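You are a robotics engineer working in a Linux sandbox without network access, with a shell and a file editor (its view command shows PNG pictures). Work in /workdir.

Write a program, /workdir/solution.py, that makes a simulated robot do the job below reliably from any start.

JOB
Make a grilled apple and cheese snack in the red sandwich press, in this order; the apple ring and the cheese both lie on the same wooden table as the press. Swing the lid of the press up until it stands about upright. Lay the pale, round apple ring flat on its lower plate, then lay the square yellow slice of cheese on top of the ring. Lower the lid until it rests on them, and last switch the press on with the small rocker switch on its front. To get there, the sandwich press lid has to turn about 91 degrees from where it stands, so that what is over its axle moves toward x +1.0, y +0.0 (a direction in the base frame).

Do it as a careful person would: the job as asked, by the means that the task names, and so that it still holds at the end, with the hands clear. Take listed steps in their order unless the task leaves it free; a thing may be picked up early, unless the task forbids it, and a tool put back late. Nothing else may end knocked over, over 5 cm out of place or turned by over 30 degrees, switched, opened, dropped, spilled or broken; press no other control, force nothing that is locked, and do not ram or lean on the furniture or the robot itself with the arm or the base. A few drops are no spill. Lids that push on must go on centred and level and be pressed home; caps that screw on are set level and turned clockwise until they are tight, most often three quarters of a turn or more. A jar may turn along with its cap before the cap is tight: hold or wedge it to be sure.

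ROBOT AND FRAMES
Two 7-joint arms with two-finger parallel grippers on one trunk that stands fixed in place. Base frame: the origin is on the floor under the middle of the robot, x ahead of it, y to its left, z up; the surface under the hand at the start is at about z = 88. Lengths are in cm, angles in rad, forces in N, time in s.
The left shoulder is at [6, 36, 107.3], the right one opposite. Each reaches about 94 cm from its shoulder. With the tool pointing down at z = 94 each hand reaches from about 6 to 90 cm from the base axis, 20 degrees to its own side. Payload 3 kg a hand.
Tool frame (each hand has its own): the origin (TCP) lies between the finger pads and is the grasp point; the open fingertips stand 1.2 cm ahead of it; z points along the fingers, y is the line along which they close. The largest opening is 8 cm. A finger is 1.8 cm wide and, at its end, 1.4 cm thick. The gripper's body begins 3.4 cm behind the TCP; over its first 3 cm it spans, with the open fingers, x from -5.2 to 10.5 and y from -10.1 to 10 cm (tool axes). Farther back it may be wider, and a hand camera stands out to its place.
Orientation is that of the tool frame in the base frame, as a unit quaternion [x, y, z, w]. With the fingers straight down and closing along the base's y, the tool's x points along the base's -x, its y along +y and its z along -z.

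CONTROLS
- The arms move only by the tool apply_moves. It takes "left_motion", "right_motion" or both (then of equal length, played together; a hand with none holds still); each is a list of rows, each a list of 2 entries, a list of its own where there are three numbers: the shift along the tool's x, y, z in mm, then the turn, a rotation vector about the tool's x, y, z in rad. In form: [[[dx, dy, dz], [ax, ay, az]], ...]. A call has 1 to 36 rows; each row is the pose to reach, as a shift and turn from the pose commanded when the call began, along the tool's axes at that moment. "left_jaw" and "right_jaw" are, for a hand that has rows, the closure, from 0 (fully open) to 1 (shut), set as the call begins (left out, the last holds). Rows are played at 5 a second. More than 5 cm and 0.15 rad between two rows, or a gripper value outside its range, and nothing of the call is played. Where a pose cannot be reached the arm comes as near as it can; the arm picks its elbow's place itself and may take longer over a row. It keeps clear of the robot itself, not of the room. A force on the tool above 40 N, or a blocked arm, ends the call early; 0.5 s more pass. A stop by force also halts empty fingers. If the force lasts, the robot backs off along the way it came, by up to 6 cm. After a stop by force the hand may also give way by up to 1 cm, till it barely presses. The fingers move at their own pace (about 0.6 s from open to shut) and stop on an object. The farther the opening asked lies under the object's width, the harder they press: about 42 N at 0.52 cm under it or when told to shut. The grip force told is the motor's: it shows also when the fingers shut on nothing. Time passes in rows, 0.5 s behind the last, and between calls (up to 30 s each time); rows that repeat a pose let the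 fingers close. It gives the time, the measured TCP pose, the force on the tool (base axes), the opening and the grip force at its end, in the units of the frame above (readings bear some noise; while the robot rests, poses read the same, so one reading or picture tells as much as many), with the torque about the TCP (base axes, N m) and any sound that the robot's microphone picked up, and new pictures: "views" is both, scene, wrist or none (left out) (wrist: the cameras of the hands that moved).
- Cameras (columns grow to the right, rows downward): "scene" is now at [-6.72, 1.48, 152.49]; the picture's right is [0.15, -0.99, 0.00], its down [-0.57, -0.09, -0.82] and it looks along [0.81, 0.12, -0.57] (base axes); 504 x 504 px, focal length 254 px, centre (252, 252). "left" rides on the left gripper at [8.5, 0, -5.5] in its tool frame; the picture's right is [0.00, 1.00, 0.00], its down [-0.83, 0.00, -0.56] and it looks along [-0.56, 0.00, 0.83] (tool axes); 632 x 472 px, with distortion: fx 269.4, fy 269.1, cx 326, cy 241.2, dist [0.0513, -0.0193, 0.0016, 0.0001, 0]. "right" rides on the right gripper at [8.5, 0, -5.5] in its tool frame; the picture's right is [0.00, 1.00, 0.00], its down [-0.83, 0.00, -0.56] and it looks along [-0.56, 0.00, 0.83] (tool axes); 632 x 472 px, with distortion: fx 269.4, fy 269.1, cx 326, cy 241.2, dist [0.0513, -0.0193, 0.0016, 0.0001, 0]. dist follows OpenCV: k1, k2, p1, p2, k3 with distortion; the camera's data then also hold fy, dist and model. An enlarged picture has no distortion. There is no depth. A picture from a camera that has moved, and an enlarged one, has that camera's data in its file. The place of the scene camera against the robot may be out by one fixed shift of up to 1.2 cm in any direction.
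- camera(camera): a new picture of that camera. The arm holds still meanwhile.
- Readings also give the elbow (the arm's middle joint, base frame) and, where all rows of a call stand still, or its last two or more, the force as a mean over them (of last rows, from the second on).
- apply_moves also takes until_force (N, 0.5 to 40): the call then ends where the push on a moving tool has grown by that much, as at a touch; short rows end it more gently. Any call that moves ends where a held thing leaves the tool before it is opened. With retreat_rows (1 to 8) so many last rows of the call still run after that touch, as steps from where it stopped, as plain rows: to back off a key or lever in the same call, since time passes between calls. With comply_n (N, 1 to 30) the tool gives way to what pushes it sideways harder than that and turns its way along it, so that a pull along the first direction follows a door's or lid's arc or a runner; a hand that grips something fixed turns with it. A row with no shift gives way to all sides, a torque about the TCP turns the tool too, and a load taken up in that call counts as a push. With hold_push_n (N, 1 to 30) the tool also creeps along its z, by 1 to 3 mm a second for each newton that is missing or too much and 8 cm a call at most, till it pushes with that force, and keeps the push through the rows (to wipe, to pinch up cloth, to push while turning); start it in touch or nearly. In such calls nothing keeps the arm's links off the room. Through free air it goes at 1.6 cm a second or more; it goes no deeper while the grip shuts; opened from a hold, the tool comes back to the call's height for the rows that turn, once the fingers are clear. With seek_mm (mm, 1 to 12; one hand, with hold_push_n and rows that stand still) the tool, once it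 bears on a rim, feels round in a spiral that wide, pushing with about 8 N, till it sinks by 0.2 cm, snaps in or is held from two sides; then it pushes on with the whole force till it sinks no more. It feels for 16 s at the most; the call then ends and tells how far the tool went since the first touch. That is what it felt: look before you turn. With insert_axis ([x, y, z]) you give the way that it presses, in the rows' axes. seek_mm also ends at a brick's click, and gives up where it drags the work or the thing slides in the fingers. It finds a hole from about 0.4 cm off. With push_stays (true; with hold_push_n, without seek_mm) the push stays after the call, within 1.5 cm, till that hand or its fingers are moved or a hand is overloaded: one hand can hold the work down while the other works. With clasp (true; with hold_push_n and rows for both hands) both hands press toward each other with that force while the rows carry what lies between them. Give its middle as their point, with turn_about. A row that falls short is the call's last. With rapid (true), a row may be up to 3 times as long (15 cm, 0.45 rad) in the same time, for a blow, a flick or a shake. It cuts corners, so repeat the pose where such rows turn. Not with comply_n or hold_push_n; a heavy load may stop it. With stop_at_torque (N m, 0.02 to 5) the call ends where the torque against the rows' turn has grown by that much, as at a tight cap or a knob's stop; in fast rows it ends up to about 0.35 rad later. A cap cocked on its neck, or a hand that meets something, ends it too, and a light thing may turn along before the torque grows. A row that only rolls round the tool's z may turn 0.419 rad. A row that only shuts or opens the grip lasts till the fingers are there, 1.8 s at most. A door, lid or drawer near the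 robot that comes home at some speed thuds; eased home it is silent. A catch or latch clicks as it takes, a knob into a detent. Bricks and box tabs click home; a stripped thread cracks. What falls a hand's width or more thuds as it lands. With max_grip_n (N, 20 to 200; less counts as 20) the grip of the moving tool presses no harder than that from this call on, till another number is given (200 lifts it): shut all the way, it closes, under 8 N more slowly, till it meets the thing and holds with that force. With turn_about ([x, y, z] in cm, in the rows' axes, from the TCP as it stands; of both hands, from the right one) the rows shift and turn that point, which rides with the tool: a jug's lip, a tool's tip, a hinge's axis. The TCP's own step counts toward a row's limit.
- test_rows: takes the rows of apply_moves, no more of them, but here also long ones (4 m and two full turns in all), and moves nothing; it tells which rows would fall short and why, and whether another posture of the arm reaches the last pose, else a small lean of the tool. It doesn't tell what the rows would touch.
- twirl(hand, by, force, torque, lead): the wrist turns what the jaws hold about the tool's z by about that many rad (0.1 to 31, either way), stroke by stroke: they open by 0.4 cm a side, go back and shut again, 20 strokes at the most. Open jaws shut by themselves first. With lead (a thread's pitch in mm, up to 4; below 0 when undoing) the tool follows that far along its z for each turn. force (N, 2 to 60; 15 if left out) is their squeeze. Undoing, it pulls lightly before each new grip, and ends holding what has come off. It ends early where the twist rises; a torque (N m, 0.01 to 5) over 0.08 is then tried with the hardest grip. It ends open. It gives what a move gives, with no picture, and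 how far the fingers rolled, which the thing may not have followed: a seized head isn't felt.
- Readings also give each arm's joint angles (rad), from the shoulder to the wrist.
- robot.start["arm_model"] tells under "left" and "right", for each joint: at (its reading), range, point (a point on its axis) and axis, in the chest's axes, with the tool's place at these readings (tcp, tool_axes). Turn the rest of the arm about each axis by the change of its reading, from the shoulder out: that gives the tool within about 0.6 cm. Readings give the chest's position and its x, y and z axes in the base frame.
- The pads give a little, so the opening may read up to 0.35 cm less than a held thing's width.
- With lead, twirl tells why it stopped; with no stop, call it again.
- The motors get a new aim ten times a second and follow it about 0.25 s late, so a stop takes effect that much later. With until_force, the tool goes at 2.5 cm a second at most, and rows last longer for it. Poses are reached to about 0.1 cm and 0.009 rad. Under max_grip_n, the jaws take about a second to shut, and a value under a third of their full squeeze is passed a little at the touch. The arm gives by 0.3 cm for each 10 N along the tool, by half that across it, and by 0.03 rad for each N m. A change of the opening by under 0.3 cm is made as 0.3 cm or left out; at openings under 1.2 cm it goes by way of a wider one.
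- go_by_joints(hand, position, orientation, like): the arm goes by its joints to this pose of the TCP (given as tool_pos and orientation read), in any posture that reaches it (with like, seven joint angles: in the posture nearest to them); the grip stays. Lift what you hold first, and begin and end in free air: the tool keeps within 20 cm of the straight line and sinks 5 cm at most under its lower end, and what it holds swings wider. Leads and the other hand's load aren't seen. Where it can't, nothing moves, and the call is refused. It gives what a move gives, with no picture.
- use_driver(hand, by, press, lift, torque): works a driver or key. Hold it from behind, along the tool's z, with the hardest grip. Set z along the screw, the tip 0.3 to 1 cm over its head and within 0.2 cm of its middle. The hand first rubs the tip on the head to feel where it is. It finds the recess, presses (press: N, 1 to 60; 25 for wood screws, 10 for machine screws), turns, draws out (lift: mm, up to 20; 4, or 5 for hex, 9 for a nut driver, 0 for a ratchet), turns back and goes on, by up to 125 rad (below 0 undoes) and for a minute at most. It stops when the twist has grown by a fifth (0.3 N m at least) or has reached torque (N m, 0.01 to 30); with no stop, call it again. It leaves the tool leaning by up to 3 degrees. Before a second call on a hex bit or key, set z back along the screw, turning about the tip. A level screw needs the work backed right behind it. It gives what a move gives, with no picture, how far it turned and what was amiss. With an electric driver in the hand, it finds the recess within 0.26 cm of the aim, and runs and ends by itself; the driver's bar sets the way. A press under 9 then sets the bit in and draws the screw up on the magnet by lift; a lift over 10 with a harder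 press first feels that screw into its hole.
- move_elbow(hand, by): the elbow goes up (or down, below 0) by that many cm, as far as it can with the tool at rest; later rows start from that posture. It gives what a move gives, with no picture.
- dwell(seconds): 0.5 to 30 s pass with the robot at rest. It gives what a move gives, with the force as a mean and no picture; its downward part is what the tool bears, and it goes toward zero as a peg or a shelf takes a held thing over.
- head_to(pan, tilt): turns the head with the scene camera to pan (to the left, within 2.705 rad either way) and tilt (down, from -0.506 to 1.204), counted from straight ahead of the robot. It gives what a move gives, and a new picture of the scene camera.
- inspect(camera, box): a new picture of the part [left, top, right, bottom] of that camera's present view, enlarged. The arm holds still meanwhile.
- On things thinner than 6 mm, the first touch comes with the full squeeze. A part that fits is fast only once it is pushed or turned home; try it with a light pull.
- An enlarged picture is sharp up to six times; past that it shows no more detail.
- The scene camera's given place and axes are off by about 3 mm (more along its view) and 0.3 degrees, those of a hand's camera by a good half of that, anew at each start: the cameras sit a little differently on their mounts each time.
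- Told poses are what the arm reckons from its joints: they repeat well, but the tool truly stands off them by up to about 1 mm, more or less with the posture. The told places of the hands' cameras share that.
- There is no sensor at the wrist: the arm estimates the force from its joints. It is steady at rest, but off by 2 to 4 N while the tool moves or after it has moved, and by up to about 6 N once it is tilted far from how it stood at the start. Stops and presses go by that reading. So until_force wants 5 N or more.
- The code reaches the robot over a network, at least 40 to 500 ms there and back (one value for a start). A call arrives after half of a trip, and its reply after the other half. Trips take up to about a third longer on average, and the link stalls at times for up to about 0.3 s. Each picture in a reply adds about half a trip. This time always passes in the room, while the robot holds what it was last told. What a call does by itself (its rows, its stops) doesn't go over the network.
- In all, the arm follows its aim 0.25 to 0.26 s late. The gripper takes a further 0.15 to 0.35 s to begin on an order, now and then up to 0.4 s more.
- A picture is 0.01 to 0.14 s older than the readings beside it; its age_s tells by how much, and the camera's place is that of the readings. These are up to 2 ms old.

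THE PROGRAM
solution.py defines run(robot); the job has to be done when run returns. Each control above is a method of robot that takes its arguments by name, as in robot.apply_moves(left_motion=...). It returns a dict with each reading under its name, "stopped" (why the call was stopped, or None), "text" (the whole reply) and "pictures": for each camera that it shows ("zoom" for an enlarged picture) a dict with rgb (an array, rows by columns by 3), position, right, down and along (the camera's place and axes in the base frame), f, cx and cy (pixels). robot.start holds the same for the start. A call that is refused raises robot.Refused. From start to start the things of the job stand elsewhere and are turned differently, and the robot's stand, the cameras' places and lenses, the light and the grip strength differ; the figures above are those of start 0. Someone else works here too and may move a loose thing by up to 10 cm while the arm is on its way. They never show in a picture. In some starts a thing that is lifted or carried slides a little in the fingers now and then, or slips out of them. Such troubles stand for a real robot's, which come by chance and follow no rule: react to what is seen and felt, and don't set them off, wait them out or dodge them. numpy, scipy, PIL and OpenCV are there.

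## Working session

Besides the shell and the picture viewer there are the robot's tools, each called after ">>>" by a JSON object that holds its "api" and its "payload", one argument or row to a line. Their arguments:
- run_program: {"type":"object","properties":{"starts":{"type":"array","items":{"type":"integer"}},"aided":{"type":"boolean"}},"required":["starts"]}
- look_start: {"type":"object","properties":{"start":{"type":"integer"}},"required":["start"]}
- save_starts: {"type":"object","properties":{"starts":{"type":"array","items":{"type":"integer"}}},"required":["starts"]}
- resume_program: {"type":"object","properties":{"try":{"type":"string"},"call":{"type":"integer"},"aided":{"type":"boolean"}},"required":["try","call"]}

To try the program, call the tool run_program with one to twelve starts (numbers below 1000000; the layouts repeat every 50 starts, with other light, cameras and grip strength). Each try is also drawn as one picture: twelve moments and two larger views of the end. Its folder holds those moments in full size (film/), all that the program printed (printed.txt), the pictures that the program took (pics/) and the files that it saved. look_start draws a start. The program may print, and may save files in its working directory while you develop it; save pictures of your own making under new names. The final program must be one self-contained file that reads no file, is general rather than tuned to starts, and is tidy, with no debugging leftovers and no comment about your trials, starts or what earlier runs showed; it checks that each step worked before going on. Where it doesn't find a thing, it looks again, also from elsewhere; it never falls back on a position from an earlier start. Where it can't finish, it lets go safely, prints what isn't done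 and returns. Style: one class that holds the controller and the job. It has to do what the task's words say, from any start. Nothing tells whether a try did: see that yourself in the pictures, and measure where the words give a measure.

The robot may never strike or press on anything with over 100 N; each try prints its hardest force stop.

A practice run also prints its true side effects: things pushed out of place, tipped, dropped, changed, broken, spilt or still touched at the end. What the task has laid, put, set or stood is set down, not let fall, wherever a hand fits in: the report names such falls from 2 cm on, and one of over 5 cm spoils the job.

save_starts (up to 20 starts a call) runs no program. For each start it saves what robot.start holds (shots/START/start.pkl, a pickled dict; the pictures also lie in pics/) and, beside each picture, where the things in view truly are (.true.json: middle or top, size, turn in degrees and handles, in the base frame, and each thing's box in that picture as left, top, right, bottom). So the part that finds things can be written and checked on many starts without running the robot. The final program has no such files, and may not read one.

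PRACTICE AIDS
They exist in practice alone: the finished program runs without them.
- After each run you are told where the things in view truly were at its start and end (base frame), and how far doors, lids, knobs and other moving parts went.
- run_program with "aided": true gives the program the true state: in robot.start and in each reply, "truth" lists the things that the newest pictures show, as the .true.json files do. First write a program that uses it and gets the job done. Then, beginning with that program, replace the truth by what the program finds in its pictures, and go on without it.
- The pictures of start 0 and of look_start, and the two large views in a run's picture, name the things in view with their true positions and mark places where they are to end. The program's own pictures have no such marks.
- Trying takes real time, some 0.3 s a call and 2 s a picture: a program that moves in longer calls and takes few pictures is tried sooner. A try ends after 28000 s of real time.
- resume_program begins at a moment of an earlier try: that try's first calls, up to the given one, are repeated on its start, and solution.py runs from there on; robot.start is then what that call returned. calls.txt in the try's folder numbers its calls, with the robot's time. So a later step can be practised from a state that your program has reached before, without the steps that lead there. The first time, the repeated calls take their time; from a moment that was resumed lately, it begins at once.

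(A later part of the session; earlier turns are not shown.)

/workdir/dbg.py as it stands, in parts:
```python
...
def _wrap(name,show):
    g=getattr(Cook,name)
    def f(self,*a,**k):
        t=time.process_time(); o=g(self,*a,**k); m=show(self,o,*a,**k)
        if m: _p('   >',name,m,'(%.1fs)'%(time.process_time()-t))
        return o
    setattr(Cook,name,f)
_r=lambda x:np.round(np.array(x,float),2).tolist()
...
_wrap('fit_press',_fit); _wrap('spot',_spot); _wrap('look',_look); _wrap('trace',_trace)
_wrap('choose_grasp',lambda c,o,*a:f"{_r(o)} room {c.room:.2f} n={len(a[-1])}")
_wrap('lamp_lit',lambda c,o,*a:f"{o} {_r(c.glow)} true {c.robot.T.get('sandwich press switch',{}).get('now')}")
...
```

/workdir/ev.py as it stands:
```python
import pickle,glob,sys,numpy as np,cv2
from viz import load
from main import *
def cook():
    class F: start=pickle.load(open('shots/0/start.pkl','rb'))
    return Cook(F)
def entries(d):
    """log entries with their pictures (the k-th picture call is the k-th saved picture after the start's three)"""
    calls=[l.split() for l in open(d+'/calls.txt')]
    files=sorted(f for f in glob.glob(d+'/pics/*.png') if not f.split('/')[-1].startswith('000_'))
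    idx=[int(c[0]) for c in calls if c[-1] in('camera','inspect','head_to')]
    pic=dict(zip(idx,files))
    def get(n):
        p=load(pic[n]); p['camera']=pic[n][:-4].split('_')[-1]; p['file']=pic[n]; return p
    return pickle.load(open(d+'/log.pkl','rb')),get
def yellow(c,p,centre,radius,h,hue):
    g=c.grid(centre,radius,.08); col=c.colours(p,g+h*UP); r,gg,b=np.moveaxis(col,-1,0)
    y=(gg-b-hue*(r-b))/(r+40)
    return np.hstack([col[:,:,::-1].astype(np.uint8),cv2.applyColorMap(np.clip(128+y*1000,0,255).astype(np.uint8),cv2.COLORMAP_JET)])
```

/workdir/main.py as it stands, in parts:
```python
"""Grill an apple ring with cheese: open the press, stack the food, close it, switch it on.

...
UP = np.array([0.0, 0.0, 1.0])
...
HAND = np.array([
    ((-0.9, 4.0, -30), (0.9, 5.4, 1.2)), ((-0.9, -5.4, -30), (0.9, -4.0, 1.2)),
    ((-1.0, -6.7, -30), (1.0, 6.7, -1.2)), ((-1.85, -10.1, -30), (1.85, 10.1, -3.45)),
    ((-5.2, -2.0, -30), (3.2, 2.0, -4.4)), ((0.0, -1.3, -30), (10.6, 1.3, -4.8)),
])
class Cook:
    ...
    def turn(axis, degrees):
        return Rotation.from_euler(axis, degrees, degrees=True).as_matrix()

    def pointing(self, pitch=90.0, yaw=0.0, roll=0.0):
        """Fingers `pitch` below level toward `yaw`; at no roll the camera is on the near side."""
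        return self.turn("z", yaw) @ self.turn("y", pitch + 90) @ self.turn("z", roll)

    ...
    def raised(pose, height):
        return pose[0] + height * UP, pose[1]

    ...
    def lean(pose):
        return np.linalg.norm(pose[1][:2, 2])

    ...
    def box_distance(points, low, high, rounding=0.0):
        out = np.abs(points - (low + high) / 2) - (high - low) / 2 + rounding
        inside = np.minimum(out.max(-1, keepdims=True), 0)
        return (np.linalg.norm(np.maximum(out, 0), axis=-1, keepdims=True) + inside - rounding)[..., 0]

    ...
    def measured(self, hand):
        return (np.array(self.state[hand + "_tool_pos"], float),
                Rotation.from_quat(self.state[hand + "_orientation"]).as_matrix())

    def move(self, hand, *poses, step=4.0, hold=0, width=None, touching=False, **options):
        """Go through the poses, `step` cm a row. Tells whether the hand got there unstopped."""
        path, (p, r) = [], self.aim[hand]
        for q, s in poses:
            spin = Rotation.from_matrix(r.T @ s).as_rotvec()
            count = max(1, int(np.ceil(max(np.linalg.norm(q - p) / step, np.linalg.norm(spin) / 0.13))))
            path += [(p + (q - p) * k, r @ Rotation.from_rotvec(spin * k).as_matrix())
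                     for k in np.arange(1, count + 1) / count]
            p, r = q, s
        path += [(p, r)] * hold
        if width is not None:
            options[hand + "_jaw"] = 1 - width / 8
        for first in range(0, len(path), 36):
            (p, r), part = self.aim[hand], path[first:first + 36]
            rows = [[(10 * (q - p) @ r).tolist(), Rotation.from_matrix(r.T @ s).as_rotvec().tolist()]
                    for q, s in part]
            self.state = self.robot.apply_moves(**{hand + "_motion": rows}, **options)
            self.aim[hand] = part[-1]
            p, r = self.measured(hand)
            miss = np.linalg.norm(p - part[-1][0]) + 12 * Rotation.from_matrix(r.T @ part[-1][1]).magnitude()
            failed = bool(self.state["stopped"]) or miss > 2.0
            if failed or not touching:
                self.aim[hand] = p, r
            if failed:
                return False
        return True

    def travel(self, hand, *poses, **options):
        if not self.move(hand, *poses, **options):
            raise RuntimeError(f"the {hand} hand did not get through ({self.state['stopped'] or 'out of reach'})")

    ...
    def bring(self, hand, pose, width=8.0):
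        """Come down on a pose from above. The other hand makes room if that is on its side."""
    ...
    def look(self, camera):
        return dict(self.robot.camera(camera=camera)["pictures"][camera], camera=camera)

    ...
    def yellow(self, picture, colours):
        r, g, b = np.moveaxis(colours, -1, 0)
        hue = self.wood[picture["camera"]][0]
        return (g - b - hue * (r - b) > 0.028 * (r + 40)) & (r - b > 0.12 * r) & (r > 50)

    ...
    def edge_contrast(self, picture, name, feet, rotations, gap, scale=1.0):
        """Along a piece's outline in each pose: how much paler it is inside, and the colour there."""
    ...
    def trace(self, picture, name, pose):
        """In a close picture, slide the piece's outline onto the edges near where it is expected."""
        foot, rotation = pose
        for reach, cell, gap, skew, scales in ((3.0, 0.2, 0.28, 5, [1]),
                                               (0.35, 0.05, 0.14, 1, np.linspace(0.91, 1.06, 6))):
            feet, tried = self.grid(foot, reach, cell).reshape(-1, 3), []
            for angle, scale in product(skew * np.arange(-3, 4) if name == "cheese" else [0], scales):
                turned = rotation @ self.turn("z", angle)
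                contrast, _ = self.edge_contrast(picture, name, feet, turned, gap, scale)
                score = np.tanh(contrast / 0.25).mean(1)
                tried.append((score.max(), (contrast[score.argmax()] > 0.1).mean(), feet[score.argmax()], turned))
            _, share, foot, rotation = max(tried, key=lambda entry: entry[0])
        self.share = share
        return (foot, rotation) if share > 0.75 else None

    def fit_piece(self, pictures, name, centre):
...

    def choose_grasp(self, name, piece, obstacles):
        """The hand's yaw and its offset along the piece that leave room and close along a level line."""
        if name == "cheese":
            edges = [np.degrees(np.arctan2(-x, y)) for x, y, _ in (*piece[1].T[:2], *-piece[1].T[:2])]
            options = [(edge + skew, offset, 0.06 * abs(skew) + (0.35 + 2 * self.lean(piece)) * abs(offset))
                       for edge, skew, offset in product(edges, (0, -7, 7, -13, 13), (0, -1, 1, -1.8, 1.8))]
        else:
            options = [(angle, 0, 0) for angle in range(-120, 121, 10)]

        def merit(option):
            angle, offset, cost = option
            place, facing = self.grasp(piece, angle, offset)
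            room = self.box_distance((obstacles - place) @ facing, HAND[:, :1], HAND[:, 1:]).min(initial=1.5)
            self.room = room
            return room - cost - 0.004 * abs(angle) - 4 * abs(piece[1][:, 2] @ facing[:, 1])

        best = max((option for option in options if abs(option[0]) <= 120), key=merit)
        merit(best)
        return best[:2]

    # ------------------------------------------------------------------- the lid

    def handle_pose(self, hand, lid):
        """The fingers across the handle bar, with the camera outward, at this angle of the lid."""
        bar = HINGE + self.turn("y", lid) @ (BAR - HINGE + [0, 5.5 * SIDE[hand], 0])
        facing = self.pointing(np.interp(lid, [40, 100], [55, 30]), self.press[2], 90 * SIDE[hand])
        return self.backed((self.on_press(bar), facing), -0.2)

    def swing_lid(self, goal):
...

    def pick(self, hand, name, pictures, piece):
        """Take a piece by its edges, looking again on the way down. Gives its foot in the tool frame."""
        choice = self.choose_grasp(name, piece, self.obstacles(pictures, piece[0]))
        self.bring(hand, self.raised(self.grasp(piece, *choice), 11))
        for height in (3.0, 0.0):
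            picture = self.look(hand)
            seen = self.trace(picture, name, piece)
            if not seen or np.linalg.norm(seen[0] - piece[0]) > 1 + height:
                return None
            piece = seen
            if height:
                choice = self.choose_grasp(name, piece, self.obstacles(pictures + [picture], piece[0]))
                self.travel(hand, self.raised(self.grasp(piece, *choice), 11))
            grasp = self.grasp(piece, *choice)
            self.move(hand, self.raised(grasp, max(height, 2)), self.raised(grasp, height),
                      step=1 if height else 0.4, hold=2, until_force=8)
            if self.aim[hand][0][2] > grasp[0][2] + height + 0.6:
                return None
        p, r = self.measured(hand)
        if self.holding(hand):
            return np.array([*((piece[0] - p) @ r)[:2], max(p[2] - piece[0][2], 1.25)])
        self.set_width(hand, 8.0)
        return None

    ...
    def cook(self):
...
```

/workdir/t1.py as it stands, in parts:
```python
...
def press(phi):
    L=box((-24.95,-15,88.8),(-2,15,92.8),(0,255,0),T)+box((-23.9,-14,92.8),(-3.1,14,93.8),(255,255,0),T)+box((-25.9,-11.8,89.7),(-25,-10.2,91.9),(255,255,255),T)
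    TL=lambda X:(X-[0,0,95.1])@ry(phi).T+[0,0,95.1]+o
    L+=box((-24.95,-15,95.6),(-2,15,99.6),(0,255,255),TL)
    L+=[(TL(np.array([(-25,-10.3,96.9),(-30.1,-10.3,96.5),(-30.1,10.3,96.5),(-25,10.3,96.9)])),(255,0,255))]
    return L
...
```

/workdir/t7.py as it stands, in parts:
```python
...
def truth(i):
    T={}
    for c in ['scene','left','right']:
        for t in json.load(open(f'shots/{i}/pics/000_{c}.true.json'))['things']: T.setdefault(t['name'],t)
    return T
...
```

```bash
cd /workdir && cat > t20.py <<'E'
from ev import *
c=cook(); pos=[];neg=[]
def shares(p,name,pose):
    c.trace(p,name,pose); foot,rot=c.last
    best=(0,0)
    for sc in np.linspace(0.91,1.06,6):
        con,inner=c.edge_contrast(p,name,foot[None],rot,0.14,sc)
        k=(np.tanh(con/.25).mean(),(con>0.1).mean(),((con>0.1)&c.yellow(p,inner)).mean())
        if k[0]>best[0]: best=k
    _,inner=c.edge_contrast(p,name,foot[None],rot,0.4,1)
    return round(best[1],2),round(best[2],2),round(c.yellow(p,inner).mean(),2)
import main,inspect
src=inspect.getsource(Cook.trace).replace('self.share = share','self.share = share; self.last=(foot,rotation)')
import textwrap; exec(textwrap.dedent(src),main.__dict__); Cook.trace=main.trace
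for d in sorted(glob.glob('runs/01[35]_*')):
    log,get=entries(d)
    for e in log:
        if e[0]=='spot': c.wood=e[6]
        if e[0]=='trace':
            p=get(e[1]); t=np.array(e[-1]['centre'])
            pose=e[3] if len(e)==5 else (e[3],c.turn('z',e[4]))
            s=shares(p,e[2],pose)
            (pos if np.linalg.norm(t-pose[0])<2.5 else neg).append((s,d[5:],e[2],round(pose[0][2],1)))
            if e[2]=='apple ring' and pose[0][2]>93 and np.linalg.norm(t-pose[0])<2.5:
                neg.append((shares(p,'cheese',(pose[0]+0.6*UP,pose[1])),d[5:],'cheese on ring-only'))
for k in range(3):
    print('pos',*sorted(pos,key=lambda a:a[0][k])[:6],sep='\n  '); print('neg',*sorted(neg,key=lambda a:-a[0][k])[:5],sep='\n  ')
print(len(pos),len(neg))
E
python3 t20.py | sed 's/np.float64//g'
```

```text
pos
  (((0.93), (0.93), (0.95)), '013_start75', 'cheese', (88.0))
  (((0.95), (0.93), (1.0)), '013_start65', 'cheese', (88.0))
  (((0.95), (0.93), (0.97)), '013_start69', 'cheese', (94.4))
  (((0.95), (0.95), (1.0)), '013_start77', 'cheese', (88.0))
  (((0.97), (0.97), (1.0)), '013_start72', 'cheese', (88.0))
  (((0.98), (0.97), (0.98)), '013_start67', 'cheese', (88.0))
neg
  (((1.0), (1.0), (1.0)), '015_start124', 'cheese', (88.0))
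  (((0.97), (0.97), (1.0)), '015_start124', 'cheese', (88.0))
  (((0.72), (0.05), (0.03)), '015_start107', 'cheese', (94.4))
  (((0.7), (0.32), (0.25)), '015_start110', 'cheese on ring-only')
  (((0.68), (0.12), (0.12)), '015_start106', 'cheese', (94.4))
pos
  (((1.0), (0.02), (0.77)), '013_start72', 'apple ring', (93.8))
  (((1.0), (0.07), (1.0)), '015_start106', 'apple ring', (93.8))
  (((1.0), (0.12), (1.0)), '013_start69', 'apple ring', (93.8))
  (((1.0), (0.18), (1.0)), '013_start75', 'apple ring', (93.8))
  (((1.0), (0.22), (1.0)), '013_start74', 'apple ring', (93.8))
  (((1.0), (0.23), (1.0)), '013_start67', 'apple ring', (93.8))
neg
  (((1.0), (1.0), (1.0)), '015_start124', 'cheese', (88.0))
  (((0.97), (0.97), (1.0)), '015_start124', 'cheese', (88.0))
  (((0.48), (0.37), (0.73)), '015_start110', 'cheese', (94.4))
  (((0.7), (0.32), (0.25)), '015_start110', 'cheese on ring-only')
  (((0.53), (0.25), (0.18)), '013_start68', 'cheese on ring-only')
pos
  (((1.0), (0.72), (0.72)), '013_start66', 'apple ring', (88.0))
  (((1.0), (0.02), (0.77)), '013_start72', 'apple ring', (93.8))
  (((1.0), (0.8), (0.8)), '013_start68', 'apple ring', (88.0))
  (((1.0), (0.83), (0.8)), '015_start124', 'apple ring', (88.0))
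  (((1.0), (0.87), (0.82)), '013_start75', 'apple ring', (88.0))
  (((1.0), (0.85), (0.82)), '015_start110', 'apple ring', (88.3))
neg
  (((1.0), (1.0), (1.0)), '015_start124', 'cheese', (88.0))
  (((0.97), (0.97), (1.0)), '015_start124', 'cheese', (88.0))
  (((0.48), (0.37), (0.73)), '015_start110', 'cheese', (94.4))
  (((0.65), (0.23), (0.37)), '013_start74', 'cheese', (88.0))
  (((0.47), (0.23), (0.35)), '013_start66', 'cheese on ring-only')
136 33
```

```bash
cd /workdir && cat > patch2.py <<'E'
s=open('main.py').read()
def between(a,b,new):
    global s
    i=s.index(a); j=s.index(b,i); s=s[:i]+new+s[j:]
def rep(a,b):
    global s
    assert s.count(a)==1,(a,s.count(a)); s=s.replace(a,b)
rep('''        return (foot, rotation) if share > 0.75 else None
''','''        _, inner = self.edge_contrast(picture, name, foot[None], rotation, 0.4)
        cornered = name != "cheese" or self.yellow(picture, inner).mean() > 0.6
        return (foot, rotation) if share > 0.8 and cornered else None
''')
between('    def choose_grasp(','    # ------------------------------------------------------------------- the lid','''    def choose_grasp(self, piece, square, obstacles):
        """The hand's yaw and offset that close along a level line with the most room, and that room."""
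        if square:
            edges = [np.degrees(np.arctan2(-x, y)) for x, y, _ in (*piece[1].T[:2], *-piece[1].T[:2])]
            options = [(edge + skew, offset, 0.06 * abs(skew) + (0.35 + 2 * self.lean(piece)) * abs(offset))
                       for edge, skew, offset in product(edges, (0, -7, 7, -13, 13), (0, -1, 1, -1.8, 1.8))]
        else:
            options = [(angle, 0, 0) for angle in range(-120, 121, 10)]
        rated = []
        for angle, offset, cost in options:
            place, facing = self.grasp(piece, angle, offset)
            room = self.box_distance((obstacles - place) @ facing, HAND[:, :1], HAND[:, 1:]).min(initial=1.5)
            cost += 0.004 * abs(angle) + 4 * abs(piece[1][:, 2] @ facing[:, 1])
            rated.append((abs(angle) <= 120, room - cost, angle, offset, room))
        return max(rated)[2:]

''')
between('    def pick(','        p, r = self.measured(hand)\n        if self.holding','''    def slide_clear(self, hand, piece, obstacles):
        """Set the shut fingertips on a hemmed-in piece and draw it to where there is more room."""
        ways = [self.turn("z", angle) @ [5.0, 0, 0] for angle in range(0, 360, 15)]
        way = max((way for way in ways if (piece[0] + way)[0] > self.press[0] - 48), default=ways[0],
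                  key=lambda way: sum(np.linalg.norm((obstacles - piece[0] - k * way)[:, :2], axis=1).min()
                                      for k in (0.5, 1)))
        angle, _, _ = self.choose_grasp((piece[0] + UP, np.eye(3)), False, obstacles)
        touch = piece[0] + 1.2 * UP, self.pointing(yaw=angle)
        self.travel(hand, self.raised(touch, 11), width=0.3, hold=3)
        if self.move(hand, self.raised(touch, 2.5), step=1, hold=2, until_force=8):
            self.move(hand, touch, step=0.15, until_force=5)
            p, r = self.aim[hand]
            self.move(hand, (p + way, r), step=0.4, hold_push_n=5)
        self.travel(hand, self.raised(self.aim[hand], 9), step=2)

    def pick(self, hand, name, pictures, piece):
        """Take a piece by its edges, looking again on the way down. Gives its foot in the tool frame."""
        *choice, _ = self.choose_grasp(piece, name == "cheese", self.obstacles(pictures, piece[0]))
        self.bring(hand, self.raised(self.grasp(piece, *choice), 11))
        for height in (3.0, 0.0):
            picture = self.look(hand)
            seen = self.trace(picture, name, piece)
            if not seen or np.linalg.norm(seen[0] - piece[0]) > 1 + height:
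                return None
            piece = seen
            if height:
                obstacles = self.obstacles(pictures + [picture], piece[0])
                *choice, room = self.choose_grasp(piece, name == "cheese", obstacles)
                if room < -0.1:
                    self.slide_clear(hand, piece, obstacles)
                    return None
                self.travel(hand, self.raised(self.grasp(piece, *choice), 11))
            grasp = self.grasp(piece, *choice)
            self.move(hand, self.raised(grasp, max(height, 2)), self.raised(grasp, height),
                      step=1 if height else 0.4, hold=2, until_force=8)
            if self.aim[hand][0][2] > grasp[0][2] + height + 0.6:
                return None
''')
open('main.py','w').write(s)
d=open('dbg.py').read()
d=d.replace('''f"{_r(o)} room {c.room:.2f} n={len(a[-1])}")''','''f"{_r(o[:2])} room {o[2]:.2f} n={len(a[-1])}")
_wrap('slide_clear',lambda c,o,*a:"done")''')
open('dbg.py','w').write(d)
E
python3 patch2.py; cat main.py dbg.py ex8.py > solution.py; python3 -c "import solution"; python3 - <<'E'
import pickle,glob
for i in range(35):
    import json
    from t7 import truth
    T=truth(i); print(i,T['sandwich press lid']['pivot'][:2],T['apple ring']['centre'][:2],T['apple ring']['yaw'],T['raclette cheese']['centre'][:2],T['raclette cheese']['yaw'])
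E
```

```text
0 [84.4, 5.0] [52.8, 7.5] 161.0 [43.3, -3.6] 12.0
1 [74.4, 0.0] [25.2, -7.6] 100.0 [38.4, -8.9] -7.0
2 [84.3, -5.0] [53.1, -14.7] -164.0 [37.0, -4.4] -18.0
3 [79.3, -5.0] [48.6, -6.3] 103.0 [29.5, -9.1] -59.0
4 [74.4, 0.0] [23.7, 2.0] -169.0 [40.7, -0.1] -44.0
5 [74.4, 0.0] [25.2, -11.6] -56.0 [39.4, -6.4] 92.0
6 [84.4, 5.0] [35.6, -9.3] 167.0 [54.0, -4.2] 108.0
7 [79.4, -5.0] [29.2, -18.7] 20.0 [44.9, -7.3] -144.0
8 [79.4, 10.0] [47.6, -14.4] -141.0 [33.1, 11.7] -89.0
9 [79.4, -5.0] [47.1, -25.5] -167.0 [48.5, -6.8] 61.0
10 [79.4, 0.0] [29.2, -1.6] -106.0 [47.9, -6.3] -168.0
11 [79.4, 0.0] [31.3, -7.3] 79.0 [48.3, -6.2] -126.0
12 [84.4, 5.0] [34.6, -8.5] 44.0 [51.4, -1.4] -65.0
13 [74.4, 0.0] [27.6, -1.7] -134.0 [40.6, 2.3] -111.0
14 [79.4, 0.0] [34.4, 2.3] 36.0 [46.7, -5.3] -156.0
15 [74.3, -5.0] [27.8, -18.2] 132.0 [43.0, -5.0] 153.0
16 [79.4, 0.0] [42.4, -8.7] 72.0 [44.4, 1.8] 103.0
17 [79.4, 0.0] [47.3, -5.0] 57.0 [32.2, -13.7] 71.0
18 [79.4, 0.0] [47.8, -22.1] -13.0 [41.8, -0.1] 54.0
19 [74.3, -5.0] [43.9, -26.1] 14.0 [40.6, -7.5] -10.0
20 [79.4, 10.0] [47.8, -16.3] -46.0 [38.3, 11.5] 47.0
21 [84.4, 0.0] [48.5, -8.2] -121.0 [35.1, -2.6] 77.0
22 [84.4, 5.0] [53.1, -15.9] -42.0 [52.6, -1.0] 85.0
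23 [79.4, -5.0] [32.2, -8.6] -139.0 [47.9, -1.4] 14.0
24 [79.3, -5.0] [29.9, -13.0] 109.0 [31.8, -3.5] -105.0
25 [74.4, 0.0] [36.7, -11.0] -6.0 [39.3, 3.3] 155.0
26 [79.4, 0.0] [51.3, -21.1] 53.0 [30.1, -11.7] -77.0
27 [79.4, 5.0] [48.8, -3.9] 73.0 [39.9, 7.4] -122.0
28 [79.3, -5.0] [45.9, -14.5] 176.0 [36.2, -8.7] -21.0
29 [84.4, 0.0] [53.3, -5.9] -168.0 [42.1, -15.5] -89.0
30 [74.4, 5.0] [38.1, -5.8] -29.0 [32.2, 4.8] -147.0
31 [79.4, 0.0] [46.0, 2.5] 50.0 [49.1, -8.1] -178.0
32 [74.4, 5.0] [43.2, -8.8] 51.0 [37.8, 9.0] 85.0
33 [79.4, 0.0] [30.8, -15.8] 6.0 [46.8, -1.6] 8.0
34 [79.4, 5.0] [41.3, -6.5] -108.0 [29.8, 6.4] -9.0
```

```bash
cd /workdir && sed -i '$d' ex8.py && cat >> ex8.py <<'E'
DROP={139:(24.3,25.5),56:(26.5,26),106:(27.5,27),79:(25.5,28),134:(28.5,26.5),36:(29.5,24.5),6:(27,27.5),100:(26,23.7),169:(28,25),132:(25,29)}
E
cat main.py dbg.py ex8.py > solution.py; python3 -c "import solution"
```

```text
(no output)
```

>>> {"api": "run_program", "payload": {
  "starts": [123,105,160,111,113,114,133,101,104,115],
  "aided": true
}}

```text
start 123: the program ran to its end; ended at 236 s after 111 calls; force stops 0; side effects: cheese slice tipped; picture: runs/016_start123/film.png
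truly, at the start (base frame, cm): sandwich press lid middle [65.3, -5.0, 97.3], turned to -0.0 degrees (shut 0.0, open 100.0); apple ring middle [32.2, -8.6, 88.3], turned -139.0 degrees; raclette cheese middle [47.9, -1.4, 88.4], turned 14.0 degrees; sandwich press switch middle [53.9, -16.0, 90.8], turned to -7.0 degrees (shut -7.0, open 7.0)
truly, at the end (base frame, cm): sandwich press lid middle [83.9, -5.0, 108.6], turned to 100.0 degrees (shut 0.0, open 100.0); apple ring middle [65.7, -4.8, 94.1], turned -39.0 degrees; second sandwich press plate top [65.9, -5.0, 93.8], turned -90.0 degrees; raclette cheese middle [65.7, -4.9, 94.9], turned 180.0 degrees; sandwich press switch middle [53.9, -16.0, 90.8], turned to -7.0 degrees (shut -7.0, open 7.0); white egg middle [32.0, -28.0, 94.2], turned -91.0 degrees; white egg middle [39.0, -28.0, 94.2], turned -91.0 degrees; nut mill crank middle [61.6, -47.0, 102.5], turned to 0.0 degrees (shut 0.0, open 360.0); chilled dough ball middle [35.1, 36.9, 89.6], turned -91.0 degrees; chilled dough ball middle [40.6, 36.9, 89.6], turned -91.0 degrees; chilled dough ball middle [35.1, 42.7, 89.6], turned -91.0 degrees; egg cup middle [32.0, -28.0, 90.2], turned -90.0 degrees; baking bowl middle [40.0, -47.0, 91.0], turned 144.0 degrees; egg cup middle [39.0, -28.0, 90.2], turned -90.0 degrees; chilled dough ball middle [40.6, 42.7, 89.6], turned -91.0 degrees; chilled dough ball middle [35.1, 48.5, 89.6], turned -91.0 degrees
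truly, parts that move: sandwich press lid turns from 0 (shut) to 100 (open) degrees: -0 at the start, -0 to 100 on the way, 100 at the end; sandwich press switch turns from -7 (shut) to 7 (open) degrees: -7 at the start, -7 to -7 on the way, -7 at the end; wafer iron dial turns from 0 (shut) to 60 (open) degrees: 0 at the start, 0 to 0 on the way, 0 at the end; nut mill crank turns from 0 (shut) to 360 (open) degrees: 0 at the start, 0 to 0 on the way, 0 at the end; top tin drawer slides from 0 (shut) to 410 (open) mm: 0 at the start, 0 to 0 on the way, 0 at the end; wafer iron lid turns from 0 (shut) to 100 (open) degrees: -0 at the start, -0 to -0 on the way, -0 at the end

start 105: the program ran to its end; ended at 319 s after 148 calls; force stops 0; side effects: toastie is still touched; cheese slice was dropped, not set down; apple ring was let fall 2 cm into its place; picture: runs/016_start105/film.png
truly, at the start (base frame, cm): sandwich press lid middle [60.3, 0.0, 97.3], turned to -0.0 degrees (shut 0.0, open 100.0); apple ring middle [25.2, -11.6, 88.3], turned -56.0 degrees; raclette cheese middle [39.4, -6.4, 88.4], turned 92.0 degrees; sandwich press switch middle [48.9, -11.0, 90.8], turned to -7.0 degrees (shut -7.0, open 7.0); nut mill crank middle [56.6, -42.0, 102.5], turned to 0.0 degrees (shut 0.0, open 360.0)
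truly, at the end (base frame, cm): sandwich press lid middle [78.9, 0.0, 108.6], turned to 100.0 degrees (shut 0.0, open 100.0); apple ring middle [60.9, -0.1, 94.1], turned -22.0 degrees; second sandwich press plate top [60.9, 0.0, 93.8], turned -90.0 degrees; raclette cheese middle [46.4, -3.8, 91.1], turned 127.0 degrees; sandwich press switch middle [48.9, -11.0, 90.8], turned to -7.0 degrees (shut -7.0, open 7.0); sandwich press middle [62.6, 0.0, 91.4], turned -90.0 degrees; white egg middle [34.0, -23.0, 94.2], turned -91.0 degrees; egg cup middle [34.0, -23.0, 90.2], turned -90.0 degrees; wafer plate middle [32.0, 18.0, 89.2], turned -90.0 degrees; white egg middle [27.0, -23.0, 94.2], turned -91.0 degrees; egg cup middle [27.0, -23.0, 90.2], turned -90.0 degrees; top tin drawer middle [43.7, -25.0, 73.1], slid to 0.0 (shut 0.0, open 41.0); baking bowl middle [35.0, -42.0, 91.0], turned 144.0 degrees; nut mill crank middle [56.6, -42.0, 102.5], turned to 0.0 degrees (shut 0.0, open 360.0); chilled dough ball middle [35.6, 41.9, 89.6], turned -91.0 degrees; chilled dough ball middle [30.1, 41.9, 89.6], turned -91.0 degrees
truly, parts that move: sandwich press lid turns from 0 (shut) to 100 (open) degrees: -0 at the start, -0 to 100 on the way, 100 at the end; sandwich press switch turns from -7 (shut) to 7 (open) degrees: -7 at the start, -7 to -7 on the way, -7 at the end; nut mill crank turns from 0 (shut) to 360 (open) degrees: 0 at the start, 0 to 0 on the way, 0 at the end; wafer iron dial turns from 0 (shut) to 60 (open) degrees: 0 at the start, 0 to 0 on the way, 0 at the end; wafer iron lid turns from 0 (shut) to 100 (open) degrees: -0 at the start, -0 to -0 on the way, -0 at the end; top tin drawer slides from 0 (shut) to 410 (open) mm: 0 at the start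, 0 to 0 on the way, 0 at the end
FAILED lay_cheese

start 160: the program ran to its end; ended at 210 s after 98 calls; force stops 0; side effects: none; picture: runs/016_start160/film.png
truly, at the start (base frame, cm): sandwich press lid middle [65.3, 0.0, 97.3], turned to -0.0 degrees (shut 0.0, open 100.0); apple ring middle [29.2, -1.6, 88.3], turned -106.0 degrees; raclette cheese middle [47.9, -6.3, 88.4], turned -168.0 degrees; sandwich press switch middle [53.9, -11.0, 90.8], turned to -7.0 degrees (shut -7.0, open 7.0)
truly, at the end (base frame, cm): sandwich press lid middle [83.9, 0.0, 108.6], turned to 100.0 degrees (shut 0.0, open 100.0); apple ring middle [66.8, 0.0, 94.1], turned -153.0 degrees; second sandwich press plate top [65.9, 0.0, 93.8], turned -90.0 degrees; raclette cheese middle [66.5, 0.0, 94.9], turned -180.0 degrees; sandwich press switch middle [53.9, -11.0, 90.8], turned to -7.0 degrees (shut -7.0, open 7.0); white egg middle [32.0, -23.0, 94.2], turned -91.0 degrees; white egg middle [39.0, -23.0, 94.2], turned -91.0 degrees; nut mill crank middle [61.6, -42.0, 102.5], turned to 0.0 degrees (shut 0.0, open 360.0); baking bowl middle [40.0, -42.0, 91.0], turned 144.0 degrees; chilled dough ball middle [35.1, 41.9, 89.6], turned -91.0 degrees; chilled dough ball middle [40.6, 41.9, 89.6], turned -91.0 degrees; chilled dough ball middle [35.1, 47.7, 89.6], turned -91.0 degrees; egg cup middle [32.0, -23.0, 90.2], turned -90.0 degrees; chilled dough ball middle [40.6, 47.7, 89.6], turned -91.0 degrees; egg cup middle [39.0, -23.0, 90.2], turned -90.0 degrees; wafer iron dial middle [54.8, 39.5, 92.2], turned to 0.0 degrees (shut 0.0, open 60.0)
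truly, parts that move: sandwich press lid turns from 0 (shut) to 100 (open) degrees: -0 at the start, -0 to 100 on the way, 100 at the end; sandwich press switch turns from -7 (shut) to 7 (open) degrees: -7 at the start, -7 to -7 on the way, -7 at the end; wafer iron dial turns from 0 (shut) to 60 (open) degrees: 0 at the start, 0 to 0 on the way, 0 at the end; nut mill crank turns from 0 (shut) to 360 (open) degrees: 0 at the start, 0 to 0 on the way, 0 at the end; top tin drawer slides from 0 (shut) to 410 (open) mm: 0 at the start, 0 to 0 on the way, 0 at the end; wafer iron lid turns from 0 (shut) to 100 (open) degrees: -0 at the start, -0 to -0 on the way, -0 at the end; middle tin drawer slides from 0 (shut) to 410 (open) mm: 0 at the start, 0 to 0 on the way, 0 at the end

start 111: the program ran to its end; ended at 260 s after 99 calls; force stops 1, the hardest at 70 N; side effects: wafer iron lid is still touched; picture: runs/016_start111/film.png
truly, at the start (base frame, cm): sandwich press lid middle [65.3, 0.0, 97.3], turned to -0.0 degrees (shut 0.0, open 100.0); apple ring middle [31.3, -7.3, 88.3], turned 79.0 degrees; raclette cheese middle [48.3, -6.2, 88.4], turned -126.0 degrees; sandwich press switch middle [53.9, -11.0, 90.8], turned to -7.0 degrees (shut -7.0, open 7.0)
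truly, at the end (base frame, cm): 
truly, parts that move: sandwich press lid turns from 0 (shut) to 100 (open) degrees: -0 at the start, -0 to 100 on the way, 100 at the end; sandwich press switch turns from -7 (shut) to 7 (open) degrees: -7 at the start, -7 to -7 on the way, -7 at the end; wafer iron dial turns from 0 (shut) to 60 (open) degrees: 0 at the start, 0 to 0 on the way, 0 at the end; nut mill crank turns from 0 (shut) to 360 (open) degrees: 0 at the start, 0 to 0 on the way, 0 at the end; top tin drawer slides from 0 (shut) to 410 (open) mm: 0 at the start, 0 to 0 on the way, 0 at the end; middle tin drawer slides from 0 (shut) to 410 (open) mm: 0 at the start, 0 to 0 on the way, 0 at the end; wafer iron lid turns from 0 (shut) to 100 (open) degrees: -0 at the start, -0 to -0 on the way, -0 at the end
Trouble: the left hand did not get through (stopped in row 17 (left hand): the force on the tool passed its limit at 70 N (the readings are from after the stop); the commanded pose is now the measured one).
FAILED lay_ring

start 113: the program ran to its end; ended at 212 s after 97 calls; force stops 0; side effects: none; picture: runs/016_start113/film.png
truly, at the start (base frame, cm): sandwich press lid middle [60.3, 0.0, 97.3], turned to -0.0 degrees (shut 0.0, open 100.0); apple ring middle [27.6, -1.7, 88.3], turned -134.0 degrees; raclette cheese middle [40.6, 2.3, 88.4], turned -111.0 degrees; sandwich press switch middle [48.9, -11.0, 90.8], turned to -7.0 degrees (shut -7.0, open 7.0)
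truly, at the end (base frame, cm): sandwich press lid middle [78.9, 0.0, 108.6], turned to 100.0 degrees (shut 0.0, open 100.0); apple ring middle [60.4, -0.1, 94.1], turned -164.0 degrees; second sandwich press plate top [60.9, 0.0, 93.8], turned -90.0 degrees; raclette cheese middle [59.9, 0.0, 94.9], turned -91.0 degrees; sandwich press switch middle [48.9, -11.0, 90.8], turned to -7.0 degrees (shut -7.0, open 7.0); nut mill crank middle [56.6, -42.0, 102.5], turned to 0.0 degrees (shut 0.0, open 360.0); white egg middle [34.0, -23.0, 94.2], turned -91.0 degrees; white egg middle [27.0, -23.0, 94.2], turned -91.0 degrees; baking bowl middle [35.0, -42.0, 91.0], turned 144.0 degrees; chilled dough ball middle [35.6, 41.9, 89.6], turned -91.0 degrees; chilled dough ball middle [30.1, 41.9, 89.6], turned -91.0 degrees; wafer iron dial middle [49.8, 39.5, 92.2], turned to 0.0 degrees (shut 0.0, open 60.0); chilled dough ball middle [35.6, 47.7, 89.6], turned -91.0 degrees; chilled dough ball middle [30.1, 47.7, 89.6], turned -91.0 degrees; egg cup middle [34.0, -23.0, 90.2], turned -90.0 degrees; wafer iron lid middle [62.1, 44.0, 98.5], turned to -0.0 degrees (shut 0.0, open 100.0)
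truly, parts that move: sandwich press lid turns from 0 (shut) to 100 (open) degrees: -0 at the start, -0 to 100 on the way, 100 at the end; sandwich press switch turns from -7 (shut) to 7 (open) degrees: -7 at the start, -7 to -7 on the way, -7 at the end; wafer iron dial turns from 0 (shut) to 60 (open) degrees: 0 at the start, 0 to 0 on the way, 0 at the end; wafer iron lid turns from 0 (shut) to 100 (open) degrees: -0 at the start, -0 to -0 on the way, -0 at the end; nut mill crank turns from 0 (shut) to 360 (open) degrees: 0 at the start, 0 to 0 on the way, 0 at the end; top tin drawer slides from 0 (shut) to 410 (open) mm: 0 at the start, 0 to 0 on the way, 0 at the end

start 114: the program ran to its end; ended at 169 s after 88 calls; force stops 0; side effects: cheese slice tipped; picture: runs/016_start114/film.png
truly, at the start (base frame, cm): sandwich press lid middle [65.3, 0.0, 97.3], turned to -0.0 degrees (shut 0.0, open 100.0); apple ring middle [34.4, 2.3, 88.3], turned 36.0 degrees; raclette cheese middle [46.7, -5.3, 88.4], turned -156.0 degrees; sandwich press switch middle [53.9, -11.0, 90.8], turned to -7.0 degrees (shut -7.0, open 7.0)
truly, at the end (base frame, cm): sandwich press lid middle [83.9, 0.0, 108.6], turned to 100.0 degrees (shut 0.0, open 100.0); apple ring middle [65.8, 0.0, 94.1], turned -13.0 degrees; second sandwich press plate top [65.9, 0.0, 93.8], turned -90.0 degrees; raclette cheese middle [65.4, 0.0, 94.9], turned 0.0 degrees; sandwich press switch middle [53.9, -11.0, 90.8], turned to -7.0 degrees (shut -7.0, open 7.0); white egg middle [32.0, -23.0, 94.2], turned -91.0 degrees; white egg middle [39.0, -23.0, 94.2], turned -91.0 degrees; nut mill crank middle [61.6, -42.0, 102.5], turned to 0.0 degrees (shut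 0.0, open 360.0); baking bowl middle [40.0, -42.0, 91.0], turned 144.0 degrees; chilled dough ball middle [35.1, 41.9, 89.6], turned -91.0 degrees; chilled dough ball middle [40.6, 41.9, 89.6], turned -91.0 degrees; chilled dough ball middle [35.1, 47.7, 89.6], turned -91.0 degrees; egg cup middle [32.0, -23.0, 90.2], turned -90.0 degrees; chilled dough ball middle [40.6, 47.7, 89.6], turned -91.0 degrees; egg cup middle [39.0, -23.0, 90.2], turned -90.0 degrees; wafer iron dial middle [54.8, 39.5, 92.2], turned to 0.0 degrees (shut 0.0, open 60.0)
truly, parts that move: sandwich press lid turns from 0 (shut) to 100 (open) degrees: -0 at the start, -0 to 100 on the way, 100 at the end; sandwich press switch turns from -7 (shut) to 7 (open) degrees: -7 at the start, -7 to -7 on the way, -7 at the end; wafer iron dial turns from 0 (shut) to 60 (open) degrees: 0 at the start, 0 to 0 on the way, 0 at the end; nut mill crank turns from 0 (shut) to 360 (open) degrees: 0 at the start, 0 to 0 on the way, 0 at the end; top tin drawer slides from 0 (shut) to 410 (open) mm: 0 at the start, 0 to 0 on the way, 0 at the end

start 133: the program ran to its end; ended at 211 s after 101 calls; force stops 0; side effects: none; picture: runs/016_start133/film.png
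truly, at the start (base frame, cm): sandwich press lid middle [65.3, 0.0, 97.3], turned to -0.0 degrees (shut 0.0, open 100.0); apple ring middle [30.8, -15.8, 88.3], turned 6.0 degrees; raclette cheese middle [46.8, -1.6, 88.4], turned 8.0 degrees; sandwich press switch middle [53.9, -11.0, 90.8], turned to -7.0 degrees (shut -7.0, open 7.0)
truly, at the end (base frame, cm): sandwich press lid middle [83.9, -0.1, 108.6], turned to 100.0 degrees (shut 0.0, open 100.0); apple ring middle [65.9, 0.1, 94.1], turned 68.0 degrees; second sandwich press plate top [65.8, 0.0, 93.8], turned -90.0 degrees; raclette cheese middle [65.9, 0.1, 94.9], turned 1.0 degrees; sandwich press switch middle [53.8, -10.9, 90.8], turned to -7.0 degrees (shut -7.0, open 7.0); white egg middle [32.0, -23.0, 94.2], turned -91.0 degrees; white egg middle [39.0, -23.0, 94.2], turned -91.0 degrees; nut mill crank middle [61.6, -42.0, 102.5], turned to 0.0 degrees (shut 0.0, open 360.0); baking bowl middle [40.0, -42.0, 91.0], turned 144.0 degrees; chilled dough ball middle [35.1, 41.9, 89.6], turned -91.0 degrees; chilled dough ball middle [40.6, 41.9, 89.6], turned -91.0 degrees; chilled dough ball middle [35.1, 47.7, 89.6], turned -91.0 degrees; egg cup middle [32.0, -23.0, 90.2], turned -90.0 degrees; chilled dough ball middle [40.6, 47.7, 89.6], turned -91.0 degrees; egg cup middle [39.0, -23.0, 90.2], turned -90.0 degrees; wafer iron dial middle [54.8, 39.5, 92.2], turned to 0.0 degrees (shut 0.0, open 60.0)
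truly, parts that move: sandwich press lid turns from 0 (shut) to 100 (open) degrees: -0 at the start, -0 to 100 on the way, 100 at the end; sandwich press switch turns from -7 (shut) to 7 (open) degrees: -7 at the start, -7 to -7 on the way, -7 at the end; wafer iron dial turns from 0 (shut) to 60 (open) degrees: 0 at the start, 0 to 0 on the way, 0 at the end; nut mill crank turns from 0 (shut) to 360 (open) degrees: 0 at the start, 0 to 0 on the way, 0 at the end; top tin drawer slides from 0 (shut) to 410 (open) mm: 0 at the start, 0 to 0 on the way, 0 at the end; middle tin drawer slides from 0 (shut) to 410 (open) mm: 0 at the start, 0 to 0 on the way, 0 at the end

start 101: the program ran to its end; ended at 215 s after 100 calls; force stops 0; side effects: none; picture: runs/016_start101/film.png
truly, at the start (base frame, cm): sandwich press lid middle [60.3, 0.0, 97.3], turned to -0.0 degrees (shut 0.0, open 100.0); apple ring middle [25.2, -7.6, 88.3], turned 100.0 degrees; raclette cheese middle [38.4, -8.9, 88.4], turned -7.0 degrees; sandwich press switch middle [48.9, -11.0, 90.8], turned to -7.0 degrees (shut -7.0, open 7.0)
truly, at the end (base frame, cm): sandwich press lid middle [78.9, 0.0, 108.6], turned to 100.0 degrees (shut 0.0, open 100.0); apple ring middle [60.8, 0.3, 94.1], turned 69.0 degrees; second sandwich press plate top [60.9, 0.0, 93.8], turned -90.0 degrees; raclette cheese middle [61.1, 0.6, 94.9], turned -1.0 degrees; sandwich press switch middle [48.9, -11.0, 90.8], turned to -7.0 degrees (shut -7.0, open 7.0); nut mill crank middle [56.6, -42.0, 102.5], turned to 0.0 degrees (shut 0.0, open 360.0); white egg middle [34.0, -23.0, 94.2], turned -91.0 degrees; white egg middle [27.0, -23.0, 94.2], turned -91.0 degrees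; baking bowl middle [35.0, -42.0, 91.0], turned 144.0 degrees; chilled dough ball middle [35.6, 41.9, 89.6], turned -91.0 degrees; chilled dough ball middle [30.1, 41.9, 89.6], turned -91.0 degrees; wafer iron dial middle [49.8, 39.5, 92.2], turned to 0.0 degrees (shut 0.0, open 60.0); chilled dough ball middle [35.6, 47.7, 89.6], turned -91.0 degrees; chilled dough ball middle [30.1, 47.7, 89.6], turned -91.0 degrees; egg cup middle [34.0, -23.0, 90.2], turned -90.0 degrees; wafer iron lid middle [62.1, 44.0, 98.5], turned to -0.0 degrees (shut 0.0, open 100.0)
truly, parts that move: sandwich press lid turns from 0 (shut) to 100 (open) degrees: -0 at the start, -0 to 100 on the way, 100 at the end; sandwich press switch turns from -7 (shut) to 7 (open) degrees: -7 at the start, -7 to -7 on the way, -7 at the end; wafer iron dial turns from 0 (shut) to 60 (open) degrees: 0 at the start, 0 to 0 on the way, 0 at the end; wafer iron lid turns from 0 (shut) to 100 (open) degrees: -0 at the start, -0 to -0 on the way, -0 at the end; nut mill crank turns from 0 (shut) to 360 (open) degrees: 0 at the start, 0 to 0 on the way, 0 at the end; top tin drawer slides from 0 (shut) to 410 (open) mm: 0 at the start, 0 to 0 on the way, 0 at the end; middle tin drawer slides from 0 (shut) to 410 (open) mm: 0 at the start, 0 to 0 on the way, 0 at the end

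start 104: the program ran to its end; ended at 199 s after 96 calls; force stops 0; side effects: none; picture: runs/016_start104/film.png
truly, at the start (base frame, cm): sandwich press lid middle [60.3, 0.0, 97.3], turned to -0.0 degrees (shut 0.0, open 100.0); apple ring middle [23.7, 2.0, 88.3], turned -169.0 degrees; raclette cheese middle [40.7, -0.1, 88.4], turned -44.0 degrees; sandwich press switch middle [48.9, -11.0, 90.8], turned to -7.0 degrees (shut -7.0, open 7.0)
truly, at the end (base frame, cm): sandwich press lid middle [78.9, 0.0, 108.6], turned to 100.0 degrees (shut 0.0, open 100.0); apple ring middle [60.6, 0.2, 94.1], turned 159.0 degrees; second sandwich press plate top [60.9, 0.0, 93.8], turned -90.0 degrees; raclette cheese middle [61.0, 0.3, 94.9], turned 0.0 degrees; sandwich press switch middle [48.9, -11.0, 90.8], turned to -7.0 degrees (shut -7.0, open 7.0); nut mill crank middle [56.6, -42.0, 102.5], turned to 0.0 degrees (shut 0.0, open 360.0); white egg middle [34.0, -23.0, 94.2], turned -91.0 degrees; white egg middle [27.0, -23.0, 94.2], turned -91.0 degrees; baking bowl middle [35.0, -42.0, 91.0], turned 144.0 degrees; chilled dough ball middle [35.6, 41.9, 89.6], turned -91.0 degrees; chilled dough ball middle [30.1, 41.9, 89.6], turned -91.0 degrees; wafer iron dial middle [49.8, 39.5, 92.2], turned to 0.0 degrees (shut 0.0, open 60.0); chilled dough ball middle [35.6, 47.7, 89.6], turned -91.0 degrees; chilled dough ball middle [30.1, 47.7, 89.6], turned -91.0 degrees; egg cup middle [34.0, -23.0, 90.2], turned -90.0 degrees; wafer iron lid middle [62.1, 44.0, 98.5], turned to -0.0 degrees (shut 0.0, open 100.0)
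truly, parts that move: sandwich press lid turns from 0 (shut) to 100 (open) degrees: -0 at the start, -0 to 100 on the way, 100 at the end; sandwich press switch turns from -7 (shut) to 7 (open) degrees: -7 at the start, -7 to -7 on the way, -7 at the end; wafer iron dial turns from 0 (shut) to 60 (open) degrees: 0 at the start, 0 to 0 on the way, 0 at the end; wafer iron lid turns from 0 (shut) to 100 (open) degrees: -0 at the start, -0 to -0 on the way, -0 at the end; nut mill crank turns from 0 (shut) to 360 (open) degrees: 0 at the start, 0 to 0 on the way, 0 at the end; top tin drawer slides from 0 (shut) to 410 (open) mm: 0 at the start, 0 to 0 on the way, 0 at the end

start 115: the program ran to its end; ended at 322 s after 128 calls; force stops 0; side effects: none; picture: runs/016_start115/film.png
truly, at the start (base frame, cm): sandwich press lid middle [60.3, -5.0, 97.3], turned to -0.0 degrees (shut 0.0, open 100.0); apple ring middle [27.8, -18.2, 88.3], turned 132.0 degrees; raclette cheese middle [43.0, -5.0, 88.4], turned 153.0 degrees; sandwich press switch middle [48.9, -16.0, 90.8], turned to -7.0 degrees (shut -7.0, open 7.0); nut mill crank middle [56.6, -47.0, 102.5], turned to 0.0 degrees (shut 0.0, open 360.0)
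truly, at the end (base frame, cm): sandwich press lid middle [78.9, -5.0, 108.6], turned to 100.0 degrees (shut 0.0, open 100.0); apple ring middle [60.7, -4.9, 94.1], turned -15.0 degrees; second sandwich press plate top [60.9, -5.0, 93.8], turned -90.0 degrees; raclette cheese middle [60.8, -4.9, 94.9], turned -179.0 degrees; sandwich press switch middle [48.9, -16.0, 90.8], turned to -7.0 degrees (shut -7.0, open 7.0); white egg middle [34.0, -28.0, 94.2], turned -91.0 degrees; nut mill crank middle [56.6, -47.0, 102.5], turned to 0.0 degrees (shut 0.0, open 360.0); white egg middle [27.0, -28.0, 94.2], turned -91.0 degrees; chilled dough ball middle [35.6, 36.9, 89.6], turned -91.0 degrees; chilled dough ball middle [30.1, 36.9, 89.6], turned -91.0 degrees; chilled dough ball middle [35.6, 42.7, 89.6], turned -91.0 degrees; wafer iron dial middle [49.8, 34.5, 92.2], turned to 0.0 degrees (shut 0.0, open 60.0); baking bowl middle [35.0, -47.0, 91.0], turned 144.0 degrees; chilled dough ball middle [30.1, 42.7, 89.6], turned -91.0 degrees; egg cup middle [34.0, -28.0, 90.2], turned -90.0 degrees; egg cup middle [27.0, -28.0, 90.2], turned -90.0 degrees
truly, parts that move: sandwich press lid turns from 0 (shut) to 100 (open) degrees: -0 at the start, -0 to 100 on the way, 100 at the end; sandwich press switch turns from -7 (shut) to 7 (open) degrees: -7 at the start, -7 to -7 on the way, -7 at the end; nut mill crank turns from 0 (shut) to 360 (open) degrees: 0 at the start, 0 to 0 on the way, 0 at the end; wafer iron dial turns from 0 (shut) to 60 (open) degrees: 0 at the start, 0 to 0 on the way, 0 at the end; wafer iron lid turns from 0 (shut) to 100 (open) degrees: -0 at the start, -0 to -0 on the way, -0 at the end; top tin drawer slides from 0 (shut) to 410 (open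) mm: 0 at the start, 0 to 0 on the way, 0 at the end
```

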